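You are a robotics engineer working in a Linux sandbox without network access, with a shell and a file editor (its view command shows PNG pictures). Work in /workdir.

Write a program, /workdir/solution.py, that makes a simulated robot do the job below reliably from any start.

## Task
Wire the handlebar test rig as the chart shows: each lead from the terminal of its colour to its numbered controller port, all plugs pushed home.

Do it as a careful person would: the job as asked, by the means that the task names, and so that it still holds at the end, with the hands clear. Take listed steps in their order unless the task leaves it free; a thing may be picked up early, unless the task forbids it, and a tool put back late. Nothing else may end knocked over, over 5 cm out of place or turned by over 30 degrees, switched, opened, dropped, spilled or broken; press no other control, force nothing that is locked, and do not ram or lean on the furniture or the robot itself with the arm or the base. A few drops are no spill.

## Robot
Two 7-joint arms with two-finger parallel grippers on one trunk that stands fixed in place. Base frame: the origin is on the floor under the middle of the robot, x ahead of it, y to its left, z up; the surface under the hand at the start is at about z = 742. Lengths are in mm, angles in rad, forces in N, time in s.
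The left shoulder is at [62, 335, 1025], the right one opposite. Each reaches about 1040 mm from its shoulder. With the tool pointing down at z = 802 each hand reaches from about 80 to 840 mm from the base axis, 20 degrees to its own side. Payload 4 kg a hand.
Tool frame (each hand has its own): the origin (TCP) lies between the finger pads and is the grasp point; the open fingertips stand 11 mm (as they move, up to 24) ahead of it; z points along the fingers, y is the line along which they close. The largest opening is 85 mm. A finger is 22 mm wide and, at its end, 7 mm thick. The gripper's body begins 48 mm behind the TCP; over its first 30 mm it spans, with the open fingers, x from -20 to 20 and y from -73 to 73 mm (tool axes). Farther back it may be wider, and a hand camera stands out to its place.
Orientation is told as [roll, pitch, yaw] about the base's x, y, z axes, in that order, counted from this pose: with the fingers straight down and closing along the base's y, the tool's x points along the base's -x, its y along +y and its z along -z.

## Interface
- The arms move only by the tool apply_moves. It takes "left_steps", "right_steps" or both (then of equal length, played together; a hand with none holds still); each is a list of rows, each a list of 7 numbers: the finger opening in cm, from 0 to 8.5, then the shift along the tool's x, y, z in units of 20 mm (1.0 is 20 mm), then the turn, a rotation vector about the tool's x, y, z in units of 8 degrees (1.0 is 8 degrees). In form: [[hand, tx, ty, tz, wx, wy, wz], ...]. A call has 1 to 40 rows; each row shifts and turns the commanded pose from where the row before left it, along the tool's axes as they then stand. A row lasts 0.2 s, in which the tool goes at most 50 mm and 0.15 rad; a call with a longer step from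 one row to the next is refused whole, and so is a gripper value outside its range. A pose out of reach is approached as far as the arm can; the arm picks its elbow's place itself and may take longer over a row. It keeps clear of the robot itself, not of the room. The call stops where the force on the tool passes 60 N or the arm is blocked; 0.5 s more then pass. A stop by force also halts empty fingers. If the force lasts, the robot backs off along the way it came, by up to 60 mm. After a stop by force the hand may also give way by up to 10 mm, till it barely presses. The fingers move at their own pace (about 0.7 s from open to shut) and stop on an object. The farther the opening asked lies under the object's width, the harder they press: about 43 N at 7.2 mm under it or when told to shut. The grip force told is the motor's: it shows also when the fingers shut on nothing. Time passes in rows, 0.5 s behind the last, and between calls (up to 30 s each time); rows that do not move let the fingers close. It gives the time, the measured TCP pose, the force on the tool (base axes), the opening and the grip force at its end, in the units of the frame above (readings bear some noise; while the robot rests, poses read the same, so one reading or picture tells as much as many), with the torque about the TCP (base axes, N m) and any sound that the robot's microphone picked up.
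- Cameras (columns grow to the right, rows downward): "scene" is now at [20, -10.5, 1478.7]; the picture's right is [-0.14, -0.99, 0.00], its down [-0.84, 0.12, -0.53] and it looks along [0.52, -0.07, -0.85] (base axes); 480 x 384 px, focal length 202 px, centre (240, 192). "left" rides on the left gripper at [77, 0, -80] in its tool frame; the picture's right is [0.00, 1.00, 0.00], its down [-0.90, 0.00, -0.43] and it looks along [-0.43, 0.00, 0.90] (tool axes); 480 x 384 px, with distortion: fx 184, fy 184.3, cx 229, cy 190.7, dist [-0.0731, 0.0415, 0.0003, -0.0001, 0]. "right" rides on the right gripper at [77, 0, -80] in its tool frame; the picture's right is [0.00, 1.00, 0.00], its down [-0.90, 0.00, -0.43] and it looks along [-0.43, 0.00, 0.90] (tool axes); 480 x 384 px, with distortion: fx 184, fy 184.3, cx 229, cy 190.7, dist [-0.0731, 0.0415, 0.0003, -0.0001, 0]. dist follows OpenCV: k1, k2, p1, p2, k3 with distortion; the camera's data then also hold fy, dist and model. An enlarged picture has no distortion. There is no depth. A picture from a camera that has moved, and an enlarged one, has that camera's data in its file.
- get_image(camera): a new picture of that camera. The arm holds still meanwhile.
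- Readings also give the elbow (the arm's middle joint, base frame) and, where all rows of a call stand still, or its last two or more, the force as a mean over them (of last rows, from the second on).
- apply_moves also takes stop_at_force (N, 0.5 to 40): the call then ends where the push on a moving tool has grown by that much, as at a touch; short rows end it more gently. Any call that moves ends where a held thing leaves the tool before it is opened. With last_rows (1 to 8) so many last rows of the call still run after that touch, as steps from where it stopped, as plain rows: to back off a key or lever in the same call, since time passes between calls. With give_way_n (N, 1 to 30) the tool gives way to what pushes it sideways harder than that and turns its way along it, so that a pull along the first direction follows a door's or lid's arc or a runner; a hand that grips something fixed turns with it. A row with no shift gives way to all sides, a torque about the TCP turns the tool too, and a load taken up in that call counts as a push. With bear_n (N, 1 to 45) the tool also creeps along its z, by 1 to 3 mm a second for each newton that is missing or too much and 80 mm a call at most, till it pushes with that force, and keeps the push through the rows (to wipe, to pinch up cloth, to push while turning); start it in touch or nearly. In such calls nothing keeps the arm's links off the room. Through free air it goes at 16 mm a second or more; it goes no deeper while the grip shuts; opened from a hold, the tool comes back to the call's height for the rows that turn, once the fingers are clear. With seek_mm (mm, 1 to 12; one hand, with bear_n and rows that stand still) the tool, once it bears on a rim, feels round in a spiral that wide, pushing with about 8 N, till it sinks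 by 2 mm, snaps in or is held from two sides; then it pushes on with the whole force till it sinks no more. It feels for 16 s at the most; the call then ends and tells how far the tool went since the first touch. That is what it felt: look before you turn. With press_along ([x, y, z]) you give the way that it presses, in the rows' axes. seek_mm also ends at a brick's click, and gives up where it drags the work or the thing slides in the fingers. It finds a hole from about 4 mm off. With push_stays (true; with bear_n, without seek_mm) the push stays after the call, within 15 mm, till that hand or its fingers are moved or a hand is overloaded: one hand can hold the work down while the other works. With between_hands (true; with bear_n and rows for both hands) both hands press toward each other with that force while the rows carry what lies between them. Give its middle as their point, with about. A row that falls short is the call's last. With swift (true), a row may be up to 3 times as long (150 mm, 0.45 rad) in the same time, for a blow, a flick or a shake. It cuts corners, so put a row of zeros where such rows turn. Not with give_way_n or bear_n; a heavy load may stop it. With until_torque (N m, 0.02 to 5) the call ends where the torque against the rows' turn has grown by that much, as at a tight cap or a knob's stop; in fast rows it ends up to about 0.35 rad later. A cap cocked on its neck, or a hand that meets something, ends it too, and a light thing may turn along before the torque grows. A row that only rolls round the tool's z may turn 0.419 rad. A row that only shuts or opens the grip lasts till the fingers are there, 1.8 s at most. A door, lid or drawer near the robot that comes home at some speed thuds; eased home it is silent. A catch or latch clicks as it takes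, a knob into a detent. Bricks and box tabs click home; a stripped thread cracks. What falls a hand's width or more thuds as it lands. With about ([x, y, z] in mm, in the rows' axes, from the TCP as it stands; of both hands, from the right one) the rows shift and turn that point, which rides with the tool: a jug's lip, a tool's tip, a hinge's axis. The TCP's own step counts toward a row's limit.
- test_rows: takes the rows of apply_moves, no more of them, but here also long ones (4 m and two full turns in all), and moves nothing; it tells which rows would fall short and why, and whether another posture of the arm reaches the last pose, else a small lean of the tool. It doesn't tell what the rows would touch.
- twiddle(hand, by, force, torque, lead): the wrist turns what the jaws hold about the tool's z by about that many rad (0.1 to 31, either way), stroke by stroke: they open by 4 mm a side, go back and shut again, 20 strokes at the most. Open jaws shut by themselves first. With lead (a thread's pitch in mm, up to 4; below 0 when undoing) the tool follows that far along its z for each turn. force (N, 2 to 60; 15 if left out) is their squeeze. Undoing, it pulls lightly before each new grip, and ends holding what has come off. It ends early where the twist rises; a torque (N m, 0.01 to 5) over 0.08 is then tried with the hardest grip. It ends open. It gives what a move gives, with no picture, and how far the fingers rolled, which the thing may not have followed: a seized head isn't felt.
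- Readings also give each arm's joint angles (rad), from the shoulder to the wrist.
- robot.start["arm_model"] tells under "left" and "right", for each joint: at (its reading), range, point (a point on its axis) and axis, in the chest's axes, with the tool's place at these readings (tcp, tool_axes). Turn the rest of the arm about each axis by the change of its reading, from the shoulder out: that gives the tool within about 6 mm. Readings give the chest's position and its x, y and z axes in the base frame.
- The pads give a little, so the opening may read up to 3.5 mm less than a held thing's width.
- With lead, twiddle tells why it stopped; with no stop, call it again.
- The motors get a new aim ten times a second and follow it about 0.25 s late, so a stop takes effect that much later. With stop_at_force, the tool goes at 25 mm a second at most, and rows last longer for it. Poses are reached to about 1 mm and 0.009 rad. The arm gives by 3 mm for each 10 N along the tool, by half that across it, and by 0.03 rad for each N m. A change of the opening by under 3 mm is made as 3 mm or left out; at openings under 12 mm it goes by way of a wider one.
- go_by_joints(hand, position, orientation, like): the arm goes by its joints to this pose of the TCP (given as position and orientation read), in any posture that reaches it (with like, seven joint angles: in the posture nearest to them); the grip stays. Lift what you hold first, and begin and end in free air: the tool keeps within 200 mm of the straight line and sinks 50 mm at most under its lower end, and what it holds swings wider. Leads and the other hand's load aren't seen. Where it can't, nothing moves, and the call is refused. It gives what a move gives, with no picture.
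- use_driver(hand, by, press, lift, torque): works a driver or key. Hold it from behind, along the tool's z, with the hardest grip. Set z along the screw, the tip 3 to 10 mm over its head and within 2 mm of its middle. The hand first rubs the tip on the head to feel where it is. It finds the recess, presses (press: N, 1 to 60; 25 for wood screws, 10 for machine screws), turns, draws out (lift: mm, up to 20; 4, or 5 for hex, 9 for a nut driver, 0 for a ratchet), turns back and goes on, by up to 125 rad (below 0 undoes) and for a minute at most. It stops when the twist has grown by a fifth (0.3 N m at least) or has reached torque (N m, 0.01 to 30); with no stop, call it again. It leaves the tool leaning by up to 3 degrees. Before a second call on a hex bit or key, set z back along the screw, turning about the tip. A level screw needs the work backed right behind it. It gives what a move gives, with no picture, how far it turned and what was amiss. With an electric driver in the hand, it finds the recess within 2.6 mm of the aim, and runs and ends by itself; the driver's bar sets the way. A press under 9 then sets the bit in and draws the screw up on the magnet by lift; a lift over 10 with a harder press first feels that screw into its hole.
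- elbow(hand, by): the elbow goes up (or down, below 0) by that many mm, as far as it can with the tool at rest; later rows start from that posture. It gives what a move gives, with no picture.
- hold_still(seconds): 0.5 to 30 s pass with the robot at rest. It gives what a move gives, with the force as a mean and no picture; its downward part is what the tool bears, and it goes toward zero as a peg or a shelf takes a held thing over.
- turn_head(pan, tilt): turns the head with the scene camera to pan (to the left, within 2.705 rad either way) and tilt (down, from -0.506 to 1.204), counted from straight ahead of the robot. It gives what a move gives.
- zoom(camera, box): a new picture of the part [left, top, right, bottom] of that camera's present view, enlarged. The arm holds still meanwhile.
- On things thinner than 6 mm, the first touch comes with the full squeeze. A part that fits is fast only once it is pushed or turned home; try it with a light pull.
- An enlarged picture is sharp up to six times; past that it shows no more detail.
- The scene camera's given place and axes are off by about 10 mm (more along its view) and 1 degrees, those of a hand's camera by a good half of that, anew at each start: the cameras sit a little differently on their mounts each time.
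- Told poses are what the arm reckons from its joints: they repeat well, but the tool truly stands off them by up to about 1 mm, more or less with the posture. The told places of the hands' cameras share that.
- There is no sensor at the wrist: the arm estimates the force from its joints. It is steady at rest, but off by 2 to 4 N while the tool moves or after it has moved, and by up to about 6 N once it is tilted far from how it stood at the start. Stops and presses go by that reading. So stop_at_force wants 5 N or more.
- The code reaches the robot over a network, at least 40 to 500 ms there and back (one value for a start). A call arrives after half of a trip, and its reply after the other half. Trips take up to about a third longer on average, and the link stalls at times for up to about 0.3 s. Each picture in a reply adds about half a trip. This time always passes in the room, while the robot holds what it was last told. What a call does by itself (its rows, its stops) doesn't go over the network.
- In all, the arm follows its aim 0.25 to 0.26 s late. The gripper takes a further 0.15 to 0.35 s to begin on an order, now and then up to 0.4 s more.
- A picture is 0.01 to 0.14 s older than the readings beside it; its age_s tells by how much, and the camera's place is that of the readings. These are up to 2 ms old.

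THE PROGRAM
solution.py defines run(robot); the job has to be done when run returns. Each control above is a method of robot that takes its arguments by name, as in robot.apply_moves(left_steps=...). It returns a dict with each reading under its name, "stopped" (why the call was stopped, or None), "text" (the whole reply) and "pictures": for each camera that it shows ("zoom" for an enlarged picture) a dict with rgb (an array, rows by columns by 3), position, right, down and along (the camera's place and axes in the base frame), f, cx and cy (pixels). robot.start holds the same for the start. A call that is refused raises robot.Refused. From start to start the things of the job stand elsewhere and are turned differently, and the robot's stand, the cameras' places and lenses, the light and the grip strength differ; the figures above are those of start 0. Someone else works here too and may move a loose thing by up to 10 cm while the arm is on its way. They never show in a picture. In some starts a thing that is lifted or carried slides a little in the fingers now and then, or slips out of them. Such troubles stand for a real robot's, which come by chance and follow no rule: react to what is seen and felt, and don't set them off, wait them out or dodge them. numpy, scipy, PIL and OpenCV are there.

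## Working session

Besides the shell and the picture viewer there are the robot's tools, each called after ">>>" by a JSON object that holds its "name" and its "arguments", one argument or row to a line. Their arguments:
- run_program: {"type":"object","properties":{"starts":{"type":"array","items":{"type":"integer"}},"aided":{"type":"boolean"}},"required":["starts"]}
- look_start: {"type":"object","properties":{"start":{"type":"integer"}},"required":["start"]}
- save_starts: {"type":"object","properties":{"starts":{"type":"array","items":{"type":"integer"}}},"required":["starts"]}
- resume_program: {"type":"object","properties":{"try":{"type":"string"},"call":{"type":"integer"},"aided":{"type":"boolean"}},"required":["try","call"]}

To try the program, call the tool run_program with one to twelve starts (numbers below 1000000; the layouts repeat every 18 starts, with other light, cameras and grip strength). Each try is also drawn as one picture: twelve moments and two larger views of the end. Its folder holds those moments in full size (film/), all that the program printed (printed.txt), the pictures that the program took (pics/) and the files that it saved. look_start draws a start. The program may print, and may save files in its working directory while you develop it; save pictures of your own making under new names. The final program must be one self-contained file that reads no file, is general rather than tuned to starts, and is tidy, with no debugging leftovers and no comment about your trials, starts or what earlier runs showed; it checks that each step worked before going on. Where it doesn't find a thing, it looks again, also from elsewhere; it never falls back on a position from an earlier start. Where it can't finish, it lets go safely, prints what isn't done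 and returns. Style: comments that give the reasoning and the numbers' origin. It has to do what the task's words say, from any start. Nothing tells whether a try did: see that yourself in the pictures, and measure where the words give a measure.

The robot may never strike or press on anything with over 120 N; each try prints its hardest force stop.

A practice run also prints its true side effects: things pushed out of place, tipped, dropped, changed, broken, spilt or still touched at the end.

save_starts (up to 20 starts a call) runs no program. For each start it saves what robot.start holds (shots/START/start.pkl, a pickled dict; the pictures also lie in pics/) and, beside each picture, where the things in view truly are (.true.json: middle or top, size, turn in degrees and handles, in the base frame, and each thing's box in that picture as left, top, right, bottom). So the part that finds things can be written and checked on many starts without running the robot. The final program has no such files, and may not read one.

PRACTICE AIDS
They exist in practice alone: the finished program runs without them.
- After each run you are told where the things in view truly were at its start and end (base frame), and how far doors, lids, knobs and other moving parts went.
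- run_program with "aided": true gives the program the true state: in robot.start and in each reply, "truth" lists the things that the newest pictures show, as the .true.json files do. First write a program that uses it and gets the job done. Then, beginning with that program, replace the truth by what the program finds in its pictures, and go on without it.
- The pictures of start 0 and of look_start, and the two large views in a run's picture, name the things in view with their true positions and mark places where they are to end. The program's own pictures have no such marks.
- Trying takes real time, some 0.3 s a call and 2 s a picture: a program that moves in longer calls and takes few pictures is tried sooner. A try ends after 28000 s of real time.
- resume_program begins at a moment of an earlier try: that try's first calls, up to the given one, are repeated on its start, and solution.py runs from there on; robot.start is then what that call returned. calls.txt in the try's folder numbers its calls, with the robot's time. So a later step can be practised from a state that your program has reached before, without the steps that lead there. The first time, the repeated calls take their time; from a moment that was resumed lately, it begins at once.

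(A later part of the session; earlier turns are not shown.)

>>> {"name": "run_program", "arguments": {
  "starts": [1008,1009,1010,1011,1012,1013,1014,1015,1016],
  "aided": false
}}

```text
start 1008: the program ran to its end; ended at 948 s after 409 calls; force stops 0; side effects: none; picture: runs/048_start1008/film.png
truly, at the start (base frame, mm): white rig lead middle [424.0, -204.0, 745.0]; white lead plug middle [573.0, -186.0, 748.0], turned -100.0 degrees; white lead plug middle [526.0, -260.0, 748.0], turned -88.0 degrees; red rig lead middle [432.0, -333.0, 746.0]; red lead plug middle [566.0, -341.0, 748.0], turned -109.0 degrees; red lead plug middle [542.0, -409.0, 748.0], turned -111.0 degrees; green rig lead middle [339.0, 58.0, 744.0]; green lead plug middle [467.0, 93.0, 748.0], turned -91.0 degrees; green lead plug middle [467.0, 21.0, 748.0], turned -91.0 degrees; blue rig lead middle [435.0, 28.0, 745.0]; blue lead plug middle [562.0, 69.0, 748.0], turned -88.0 degrees; blue lead plug middle [565.0, -3.0, 748.0], turned -88.0 degrees; yellow rig lead middle [444.0, -253.0, 746.0]; yellow lead plug middle [575.0, -220.0, 748.0], turned -89.0 degrees; yellow lead plug middle [569.0, -291.0, 748.0], turned -93.0 degrees; scrap tray middle [552.0, -569.0, 756.0], turned -90.0 degrees
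truly, at the end (base frame, mm): white rig lead middle [554.0, 1.0, 772.0]; white lead plug middle [622.0, -161.0, 784.0], turned -90.0 degrees; white lead plug middle [622.0, 179.0, 784.0], turned -90.0 degrees; red rig lead middle [514.0, -20.0, 777.0]; red lead plug middle [623.0, -93.0, 784.0], turned -90.0 degrees; green rig lead middle [518.0, -120.0, 778.0]; green lead plug middle [623.0, -195.0, 784.0], turned -90.0 degrees; blue rig lead middle [503.0, -228.0, 764.0]; blue lead plug middle [623.0, -127.0, 784.0], turned -89.0 degrees; blue lead plug middle [623.0, -321.0, 784.0], turned -91.0 degrees; yellow rig lead middle [502.0, -318.0, 761.0]; yellow lead plug middle [623.0, -229.0, 784.0], turned -90.0 degrees; yellow lead plug middle [623.0, -411.0, 784.0], turned -91.0 degrees; red knurled nut middle [532.0, -729.0, 859.0], turned -90.0 degrees; brass axle sleeve middle [532.0, -729.0, 844.0], turned -90.0 degrees; stripped gear middle [501.0, -729.0, 812.0], turned -90.0 degrees
Setback with the blue lead: the hand was stopped on its way.
The white lead runs from its terminal to port 3; both plugs are home.
The red lead runs from its terminal to port 1; both plugs are home.
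The green lead runs from its terminal to port 4; both plugs are home.
The blue lead runs from its terminal to port 2; both plugs are home.
The yellow lead runs from its terminal to port 5; both plugs are home.

start 1009: the program ran to its end; ended at 929 s after 397 calls; force stops 0; side effects: none; picture: runs/048_start1009/film.png
truly, at the start (base frame, mm): white rig lead middle [507.0, 41.0, 745.0]; white lead plug middle [631.0, 90.0, 748.0], turned -84.0 degrees; white lead plug middle [639.0, 18.0, 748.0], turned -84.0 degrees; red rig lead middle [398.0, -178.0, 745.0]; red lead plug middle [531.0, -168.0, 748.0], turned -104.0 degrees; red lead plug middle [517.0, -239.0, 748.0], turned -104.0 degrees; green rig lead middle [400.0, 169.0, 744.0]; green lead plug middle [520.0, 226.0, 748.0], turned -81.0 degrees; green lead plug middle [532.0, 155.0, 748.0], turned -80.0 degrees; blue rig lead middle [471.0, 184.0, 746.0]; blue lead plug middle [588.0, 234.0, 748.0], turned -78.0 degrees; blue lead plug middle [602.0, 163.0, 748.0], turned -78.0 degrees; yellow rig lead middle [484.0, -193.0, 745.0]; yellow lead plug middle [591.0, -113.0, 748.0], turned -69.0 degrees; yellow lead plug middle [617.0, -180.0, 748.0], turned -69.0 degrees
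truly, at the end (base frame, mm): white rig lead middle [583.0, 160.0, 763.0]; white lead plug middle [673.0, 329.0, 784.0], turned -89.0 degrees; white lead plug middle [673.0, -10.0, 784.0], turned -91.0 degrees; red rig lead middle [552.0, 153.0, 763.0]; red lead plug middle [673.0, 57.0, 784.0], turned -90.0 degrees; green rig lead middle [561.0, 58.0, 771.0]; green lead plug middle [673.0, -45.0, 784.0], turned -91.0 degrees; green lead plug middle [673.0, 149.0, 784.0], turned 90.0 degrees; blue rig lead middle [555.0, -67.0, 767.0]; blue lead plug middle [673.0, 23.0, 784.0], turned -90.0 degrees; blue lead plug middle [673.0, -171.0, 784.0], turned -90.0 degrees; yellow rig lead middle [553.0, -175.0, 760.0]; yellow lead plug middle [673.0, -79.0, 784.0], turned -89.0 degrees; yellow lead plug middle [673.0, -261.0, 784.0], turned -90.0 degrees; red knurled nut middle [582.0, -579.0, 859.0], turned -90.0 degrees; brass axle sleeve middle [582.0, -579.0, 844.0], turned -90.0 degrees
Setback with the blue lead: the plug sits badly in the fingers.
The white lead runs from its terminal to port 3; both plugs are home.
The red lead runs from its terminal to port 1; both plugs are home.
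The green lead runs from its terminal to port 4; both plugs are home.
The blue lead runs from its terminal to port 2; both plugs are home.
The yellow lead runs from its terminal to port 5; both plugs are home.

start 1010: the program ran to its end; ended at 946 s after 359 calls; force stops 0; side effects: none; picture: runs/048_start1010/film.png
truly, at the start (base frame, mm): white rig lead middle [439.0, -96.0, 745.0]; white lead plug middle [537.0, -6.0, 748.0], turned -63.0 degrees; white lead plug middle [570.0, -70.0, 748.0], turned -63.0 degrees; red rig lead middle [438.0, -278.0, 745.0]; red lead plug middle [570.0, -263.0, 748.0], turned -95.0 degrees; red lead plug middle [559.0, -333.0, 748.0], turned -100.0 degrees; green rig lead middle [440.0, 224.0, 745.0]; green lead plug middle [569.0, 259.0, 748.0], turned -91.0 degrees; green lead plug middle [568.0, 187.0, 748.0], turned -91.0 degrees; blue rig lead middle [343.0, 72.0, 744.0]; blue lead plug middle [469.0, 118.0, 748.0], turned -86.0 degrees; blue lead plug middle [474.0, 46.0, 748.0], turned -86.0 degrees; yellow rig lead middle [440.0, -201.0, 745.0]; yellow lead plug middle [548.0, -122.0, 748.0], turned -69.0 degrees; yellow lead plug middle [572.0, -188.0, 748.0], turned -74.0 degrees; folded blue t-shirt middle [406.0, 514.0, 769.0], turned -89.0 degrees
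truly, at the end (base frame, mm): white rig lead middle [533.0, 109.0, 763.0]; white lead plug middle [622.0, 279.0, 784.0], turned -88.0 degrees; white lead plug middle [623.0, -60.0, 784.0], turned -91.0 degrees; red rig lead middle [502.0, 96.0, 764.0]; red lead plug middle [623.0, 189.0, 784.0], turned 151.0 degrees; red lead plug middle [623.0, 7.0, 784.0], turned -90.0 degrees; green rig lead middle [514.0, 10.0, 765.0]; green lead plug middle [622.0, -95.0, 784.0], turned -90.0 degrees; green lead plug middle [623.0, 99.0, 784.0], turned -91.0 degrees; blue rig lead middle [503.0, -125.0, 763.0]; blue lead plug middle [623.0, -27.0, 784.0], turned -90.0 degrees; blue lead plug middle [623.0, -221.0, 784.0], turned -90.0 degrees; yellow rig lead middle [502.0, -215.0, 762.0]; yellow lead plug middle [623.0, -129.0, 784.0], turned -89.0 degrees; yellow lead plug middle [623.0, -311.0, 784.0], turned -91.0 degrees; red knurled nut middle [532.0, -629.0, 859.0], turned -90.0 degrees
The white lead runs from its terminal to port 3; both plugs are home.
The red lead runs from its terminal to port 1; both plugs are home.
The green lead runs from its terminal to port 4; both plugs are home.
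The blue lead runs from its terminal to port 2; both plugs are home.
The yellow lead runs from its terminal to port 5; both plugs are home.

start 1011: the program ran to its end; ended at 843 s after 363 calls; force stops 0; side effects: none; picture: runs/048_start1011/film.png
truly, at the start (base frame, mm): white rig lead middle [444.0, -191.0, 746.0]; white lead plug middle [550.0, -109.0, 748.0], turned -68.0 degrees; white lead plug middle [576.0, -175.0, 748.0], turned -71.0 degrees; red rig lead middle [383.0, -352.0, 745.0]; red lead plug middle [517.0, -339.0, 748.0], turned -100.0 degrees; red lead plug middle [503.0, -410.0, 748.0], turned -102.0 degrees; green rig lead middle [388.0, 163.0, 745.0]; green lead plug middle [516.0, 201.0, 748.0], turned -89.0 degrees; green lead plug middle [517.0, 129.0, 748.0], turned -89.0 degrees; blue rig lead middle [462.0, -50.0, 745.0]; blue lead plug middle [559.0, 41.0, 748.0], turned -62.0 degrees; blue lead plug middle [592.0, -23.0, 748.0], turned -62.0 degrees; yellow rig lead middle [416.0, -275.0, 745.0]; yellow lead plug middle [534.0, -243.0, 748.0], turned -89.0 degrees; yellow lead plug middle [555.0, -306.0, 748.0], turned -89.0 degrees; scrap tray middle [552.0, -569.0, 756.0], turned -90.0 degrees
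truly, at the end (base frame, mm): white rig lead middle [534.0, 8.0, 761.0]; white lead plug middle [622.0, 179.0, 784.0], turned -89.0 degrees; white lead plug middle [623.0, -160.0, 784.0], turned -91.0 degrees; red rig lead middle [515.0, -29.0, 775.0]; red lead plug middle [623.0, -93.0, 784.0], turned -89.0 degrees; green rig lead middle [515.0, -110.0, 767.0]; green lead plug middle [623.0, -195.0, 784.0], turned -90.0 degrees; green lead plug middle [623.0, -1.0, 784.0], turned -90.0 degrees; blue rig lead middle [505.0, -220.0, 764.0]; blue lead plug middle [623.0, -321.0, 784.0], turned -90.0 degrees; blue lead plug middle [622.0, -127.0, 784.0], turned 90.0 degrees; yellow rig lead middle [502.0, -322.0, 762.0]; yellow lead plug middle [623.0, -229.0, 784.0], turned -90.0 degrees; yellow lead plug middle [623.0, -411.0, 784.0], turned -90.0 degrees; red knurled nut middle [532.0, -729.0, 859.0], turned -90.0 degrees; brass axle sleeve middle [532.0, -729.0, 844.0], turned -90.0 degrees
The white lead runs from its terminal to port 3; both plugs are home.
The red lead runs from its terminal to port 1; both plugs are home.
The green lead runs from its terminal to port 4; both plugs are home.
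The blue lead runs from its terminal to port 2; both plugs are home.
The yellow lead runs from its terminal to port 5; both plugs are home.

start 1012: the program ran to its end; ended at 781 s after 348 calls; force stops 0; side effects: none; picture: runs/048_start1012/film.png
truly, at the start (base frame, mm): white rig lead middle [454.0, 53.0, 745.0]; white lead plug middle [581.0, 13.0, 748.0], turned -122.0 degrees; white lead plug middle [543.0, -48.0, 748.0], turned -122.0 degrees; red rig lead middle [456.0, -330.0, 745.0]; red lead plug middle [574.0, -268.0, 748.0], turned -78.0 degrees; red lead plug middle [589.0, -338.0, 748.0], turned -78.0 degrees; green rig lead middle [344.0, 288.0, 744.0]; green lead plug middle [476.0, 272.0, 748.0], turned -113.0 degrees; green lead plug middle [449.0, 206.0, 748.0], turned -113.0 degrees; blue rig lead middle [366.0, 143.0, 745.0]; blue lead plug middle [499.0, 129.0, 748.0], turned -112.0 degrees; blue lead plug middle [472.0, 62.0, 748.0], turned -112.0 degrees; yellow rig lead middle [434.0, -89.0, 745.0]; yellow lead plug middle [566.0, -106.0, 748.0], turned -113.0 degrees; yellow lead plug middle [538.0, -172.0, 748.0], turned -113.0 degrees
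truly, at the end (base frame, mm): white rig lead middle [534.0, 109.0, 762.0]; white lead plug middle [623.0, 279.0, 784.0], turned -89.0 degrees; white lead plug middle [623.0, -61.0, 784.0], turned -90.0 degrees; red rig lead middle [506.0, 105.0, 771.0]; red lead plug middle [623.0, 7.0, 784.0], turned -90.0 degrees; red lead plug middle [623.0, 189.0, 784.0], turned 90.0 degrees; green rig lead middle [503.0, -2.0, 763.0]; green lead plug middle [623.0, -95.0, 784.0], turned -90.0 degrees; blue rig lead middle [504.0, -129.0, 762.0]; blue lead plug middle [623.0, -27.0, 784.0], turned -90.0 degrees; blue lead plug middle [623.0, -221.0, 784.0], turned -90.0 degrees; yellow rig lead middle [502.0, -222.0, 761.0]; yellow lead plug middle [623.0, -129.0, 784.0], turned -90.0 degrees; yellow lead plug middle [623.0, -311.0, 784.0], turned -90.0 degrees; red knurled nut middle [532.0, -629.0, 859.0], turned -90.0 degrees; brass axle sleeve middle [532.0, -629.0, 844.0], turned -90.0 degrees
The white lead runs from its terminal to port 3; both plugs are home.
The red lead runs from its terminal to port 1; both plugs are home.
The green lead runs from its terminal to port 4; both plugs are home.
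The blue lead runs from its terminal to port 2; both plugs are home.
The yellow lead runs from its terminal to port 5; both plugs are home.

start 1013: the program ran to its end; ended at 924 s after 411 calls; force stops 0; side effects: none; picture: runs/048_start1013/film.png
truly, at the start (base frame, mm): white rig lead middle [419.0, -36.0, 745.0]; white lead plug middle [546.0, 3.0, 748.0], turned -86.0 degrees; white lead plug middle [548.0, -69.0, 748.0], turned -90.0 degrees; red rig lead middle [461.0, -302.0, 746.0]; red lead plug middle [588.0, -280.0, 748.0], turned -99.0 degrees; red lead plug middle [588.0, -353.0, 748.0], turned -95.0 degrees; green rig lead middle [436.0, 296.0, 745.0]; green lead plug middle [570.0, 290.0, 748.0], turned -108.0 degrees; green lead plug middle [547.0, 222.0, 748.0], turned -108.0 degrees; blue rig lead middle [464.0, 62.0, 746.0]; blue lead plug middle [548.0, 167.0, 748.0], turned -55.0 degrees; blue lead plug middle [588.0, 108.0, 748.0], turned -56.0 degrees; yellow rig lead middle [454.0, -242.0, 745.0]; yellow lead plug middle [536.0, -136.0, 748.0], turned -53.0 degrees; yellow lead plug middle [578.0, -195.0, 748.0], turned -55.0 degrees; scrap tray middle [552.0, -469.0, 756.0], turned -90.0 degrees
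truly, at the end (base frame, mm): white rig lead middle [534.0, 109.0, 761.0]; white lead plug middle [623.0, 279.0, 784.0], turned -89.0 degrees; white lead plug middle [623.0, -60.0, 784.0], turned -92.0 degrees; red rig lead middle [502.0, 88.0, 768.0]; red lead plug middle [623.0, 189.0, 784.0], turned 111.0 degrees; red lead plug middle [623.0, 7.0, 784.0], turned -90.0 degrees; green rig lead middle [503.0, 7.0, 763.0]; green lead plug middle [623.0, 99.0, 784.0], turned -90.0 degrees; green lead plug middle [622.0, -95.0, 784.0], turned -90.0 degrees; blue rig lead middle [504.0, -128.0, 761.0]; blue lead plug middle [623.0, -27.0, 784.0], turned -90.0 degrees; blue lead plug middle [623.0, -221.0, 784.0], turned -90.0 degrees; yellow rig lead middle [507.0, -222.0, 758.0]; yellow lead plug middle [623.0, -129.0, 784.0], turned -89.0 degrees; yellow lead plug middle [623.0, -311.0, 784.0], turned -90.0 degrees; red knurled nut middle [532.0, -629.0, 859.0], turned -90.0 degrees
Setback with the green lead: the plug is not cleanly in the fingers.
Setback with the green lead: the plug is not cleanly in the fingers.
The white lead runs from its terminal to port 3; both plugs are home.
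The red lead runs from its terminal to port 1; both plugs are home.
The green lead runs from its terminal to port 4; both plugs are home.
The blue lead runs from its terminal to port 2; both plugs are home.
The yellow lead runs from its terminal to port 5; both plugs are home.

start 1014: the program ran to its end; ended at 759 s after 360 calls; force stops 0; side effects: none; picture: runs/048_start1014/film.png
truly, at the start (base frame, mm): white rig lead middle [441.0, 115.0, 745.0]; white lead plug middle [572.0, 94.0, 748.0], turned -114.0 degrees; white lead plug middle [543.0, 29.0, 748.0], turned -114.0 degrees; red rig lead middle [353.0, -133.0, 745.0]; red lead plug middle [485.0, -114.0, 748.0], turned -94.0 degrees; red lead plug middle [476.0, -186.0, 748.0], turned -98.0 degrees; green rig lead middle [381.0, 359.0, 745.0]; green lead plug middle [514.0, 359.0, 748.0], turned -106.0 degrees; green lead plug middle [494.0, 289.0, 748.0], turned -106.0 degrees; blue rig lead middle [372.0, 208.0, 745.0]; blue lead plug middle [505.0, 218.0, 748.0], turned -99.0 degrees; blue lead plug middle [491.0, 153.0, 748.0], turned -105.0 degrees; yellow rig lead middle [451.0, -112.0, 745.0]; yellow lead plug middle [559.0, -45.0, 748.0], turned -84.0 degrees; yellow lead plug middle [589.0, -112.0, 748.0], turned -74.0 degrees; scrap tray middle [552.0, -369.0, 756.0], turned -90.0 degrees
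truly, at the end (base frame, mm): white rig lead middle [534.0, 209.0, 762.0]; white lead plug middle [623.0, 379.0, 784.0], turned -89.0 degrees; white lead plug middle [623.0, 39.0, 784.0], turned -91.0 degrees; red rig lead middle [502.0, 205.0, 762.0]; red lead plug middle [623.0, 107.0, 784.0], turned -90.0 degrees; green rig lead middle [521.0, 98.0, 765.0]; green lead plug middle [623.0, 5.0, 784.0], turned -90.0 degrees; green lead plug middle [623.0, 199.0, 784.0], turned -90.0 degrees; blue rig lead middle [503.0, -29.0, 762.0]; blue lead plug middle [623.0, 73.0, 784.0], turned -90.0 degrees; blue lead plug middle [623.0, -121.0, 784.0], turned -90.0 degrees; yellow rig lead middle [502.0, -124.0, 762.0]; yellow lead plug middle [623.0, -29.0, 784.0], turned -90.0 degrees; yellow lead plug middle [623.0, -211.0, 784.0], turned -90.0 degrees; red knurled nut middle [532.0, -529.0, 859.0], turned -90.0 degrees; brass axle sleeve middle [532.0, -529.0, 844.0], turned -90.0 degrees
The white lead runs from its terminal to port 3; both plugs are home.
The red lead runs from its terminal to port 1; both plugs are home.
The green lead runs from its terminal to port 4; both plugs are home.
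The blue lead runs from its terminal to port 2; both plugs are home.
The yellow lead runs from its terminal to port 5; both plugs are home.

start 1015: the program ran to its end; ended at 812 s after 348 calls; force stops 0; side effects: none; picture: runs/048_start1015/film.png
truly, at the start (base frame, mm): white rig lead middle [409.0, -9.0, 745.0]; white lead plug middle [542.0, -17.0, 748.0], turned -109.0 degrees; white lead plug middle [519.0, -85.0, 748.0], turned -109.0 degrees; red rig lead middle [445.0, -287.0, 745.0]; red lead plug middle [564.0, -228.0, 748.0], turned -79.0 degrees; red lead plug middle [578.0, -298.0, 748.0], turned -79.0 degrees; green rig lead middle [352.0, 214.0, 744.0]; green lead plug middle [478.0, 258.0, 748.0], turned -87.0 degrees; green lead plug middle [483.0, 186.0, 748.0], turned -87.0 degrees; blue rig lead middle [410.0, 121.0, 745.0]; blue lead plug middle [541.0, 143.0, 748.0], turned -96.0 degrees; blue lead plug middle [533.0, 72.0, 748.0], turned -96.0 degrees; yellow rig lead middle [444.0, -150.0, 745.0]; yellow lead plug middle [574.0, -121.0, 748.0], turned -93.0 degrees; yellow lead plug middle [570.0, -193.0, 748.0], turned -93.0 degrees; folded blue t-shirt middle [406.0, 514.0, 769.0], turned -89.0 degrees
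truly, at the end (base frame, mm): white rig lead middle [534.0, 110.0, 763.0]; white lead plug middle [623.0, 279.0, 784.0], turned -89.0 degrees; white lead plug middle [623.0, -61.0, 784.0], turned -90.0 degrees; red rig lead middle [507.0, 105.0, 772.0]; red lead plug middle [623.0, 7.0, 784.0], turned -90.0 degrees; red lead plug middle [623.0, 189.0, 784.0], turned 90.0 degrees; green rig lead middle [506.0, 9.0, 768.0]; green lead plug middle [623.0, -95.0, 784.0], turned -90.0 degrees; green lead plug middle [623.0, 99.0, 784.0], turned 90.0 degrees; blue rig lead middle [518.0, -120.0, 767.0]; blue lead plug middle [623.0, -221.0, 784.0], turned -90.0 degrees; blue lead plug middle [623.0, -27.0, 784.0], turned -90.0 degrees; yellow rig lead middle [502.0, -223.0, 762.0]; yellow lead plug middle [623.0, -129.0, 784.0], turned -90.0 degrees; yellow lead plug middle [623.0, -311.0, 784.0], turned -90.0 degrees; red knurled nut middle [532.0, -629.0, 859.0], turned -90.0 degrees
The white lead runs from its terminal to port 3; both plugs are home.
The red lead runs from its terminal to port 1; both plugs are home.
The green lead runs from its terminal to port 4; both plugs are home.
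The blue lead runs from its terminal to port 2; both plugs are home.
The yellow lead runs from its terminal to port 5; both plugs are home.

start 1016: the program ran to its end; ended at 804 s after 350 calls; force stops 0; side effects: none; picture: runs/048_start1016/film.png
truly, at the start (base frame, mm): white rig lead middle [454.0, -6.0, 745.0]; white lead plug middle [587.0, -5.0, 748.0], turned -105.0 degrees; white lead plug middle [568.0, -75.0, 748.0], turned -105.0 degrees; red rig lead middle [456.0, -299.0, 745.0]; red lead plug middle [572.0, -234.0, 748.0], turned -76.0 degrees; red lead plug middle [589.0, -304.0, 748.0], turned -76.0 degrees; green rig lead middle [337.0, 153.0, 744.0]; green lead plug middle [426.0, 252.0, 748.0], turned -58.0 degrees; green lead plug middle [465.0, 191.0, 748.0], turned -58.0 degrees; blue rig lead middle [460.0, 160.0, 745.0]; blue lead plug middle [587.0, 181.0, 748.0], turned -94.0 degrees; blue lead plug middle [582.0, 109.0, 748.0], turned -94.0 degrees; yellow rig lead middle [450.0, -154.0, 745.0]; yellow lead plug middle [578.0, -117.0, 748.0], turned -89.0 degrees; yellow lead plug middle [578.0, -189.0, 748.0], turned -89.0 degrees; folded blue t-shirt middle [406.0, 514.0, 769.0], turned -89.0 degrees
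truly, at the end (base frame, mm): white rig lead middle [534.0, 109.0, 762.0]; white lead plug middle [623.0, 279.0, 784.0], turned -89.0 degrees; white lead plug middle [623.0, -60.0, 784.0], turned -91.0 degrees; red rig lead middle [506.0, 105.0, 772.0]; red lead plug middle [623.0, 7.0, 784.0], turned -90.0 degrees; green rig lead middle [503.0, -1.0, 763.0]; green lead plug middle [623.0, -95.0, 784.0], turned -90.0 degrees; blue rig lead middle [504.0, -117.0, 761.0]; blue lead plug middle [623.0, -27.0, 784.0], turned -90.0 degrees; blue lead plug middle [623.0, -221.0, 784.0], turned -91.0 degrees; yellow rig lead middle [502.0, -220.0, 761.0]; yellow lead plug middle [623.0, -129.0, 784.0], turned -89.0 degrees; yellow lead plug middle [623.0, -311.0, 784.0], turned -90.0 degrees; red knurled nut middle [532.0, -629.0, 859.0], turned -90.0 degrees; brass axle sleeve middle [532.0, -629.0, 844.0], turned -90.0 degrees; stripped gear middle [501.0, -629.0, 812.0], turned -90.0 degrees
The white lead runs from its terminal to port 3; both plugs are home.
The red lead runs from its terminal to port 1; both plugs are home.
The green lead runs from its terminal to port 4; both plugs are home.
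The blue lead runs from its terminal to port 2; both plugs are home.
The yellow lead runs from its terminal to port 5; both plugs are home.
```

```bash
cd /workdir && ls runs/048_start1008/pics | tail -6; ls runs/048_start1008/ runs/048_start1008/film; cat > dev/last.py <<'E'
import sys,glob,cv2,numpy as np
# the program's last view of the left half of the bench, cropped to the sockets
out=[]
for d in sorted(glob.glob(f'/workdir/runs/{sys.argv[1]}_start*')):
    p=sorted(glob.glob(d+'/pics/*.png')+glob.glob(d+'/pics/*.jpg'))[-2]
    im=cv2.imread(p); im=cv2.resize(im,(600,int(im.shape[0]*600/im.shape[1])))
    im=im[:340]
    cv2.putText(im,d.split('start')[1],(5,20),0,0.7,(0,0,255),2); out.append(im)
while len(out)%3: out.append(np.zeros_like(out[0]))
cv2.imwrite('/workdir/v/a.png',np.vstack([np.hstack(out[i:i+3]) for i in range(0,len(out),3)]))
E
python3 dev/last.py 048
```

```text
447_zoom.json
447_zoom.png
459_zoom.json
459_zoom.png
460_zoom.json
460_zoom.png
runs/048_start1008/:
calls.txt
film
film.png
pics
printed.txt
solution.py

runs/048_start1008/film:
00_0s.png
01_38s.png
02_68s.png
03_106s.png
04_160s.png
05_204s.png
06_297s.png
07_373s.png
08_526s.png
09_726s.png
10_828s.png
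11_948s.png
```

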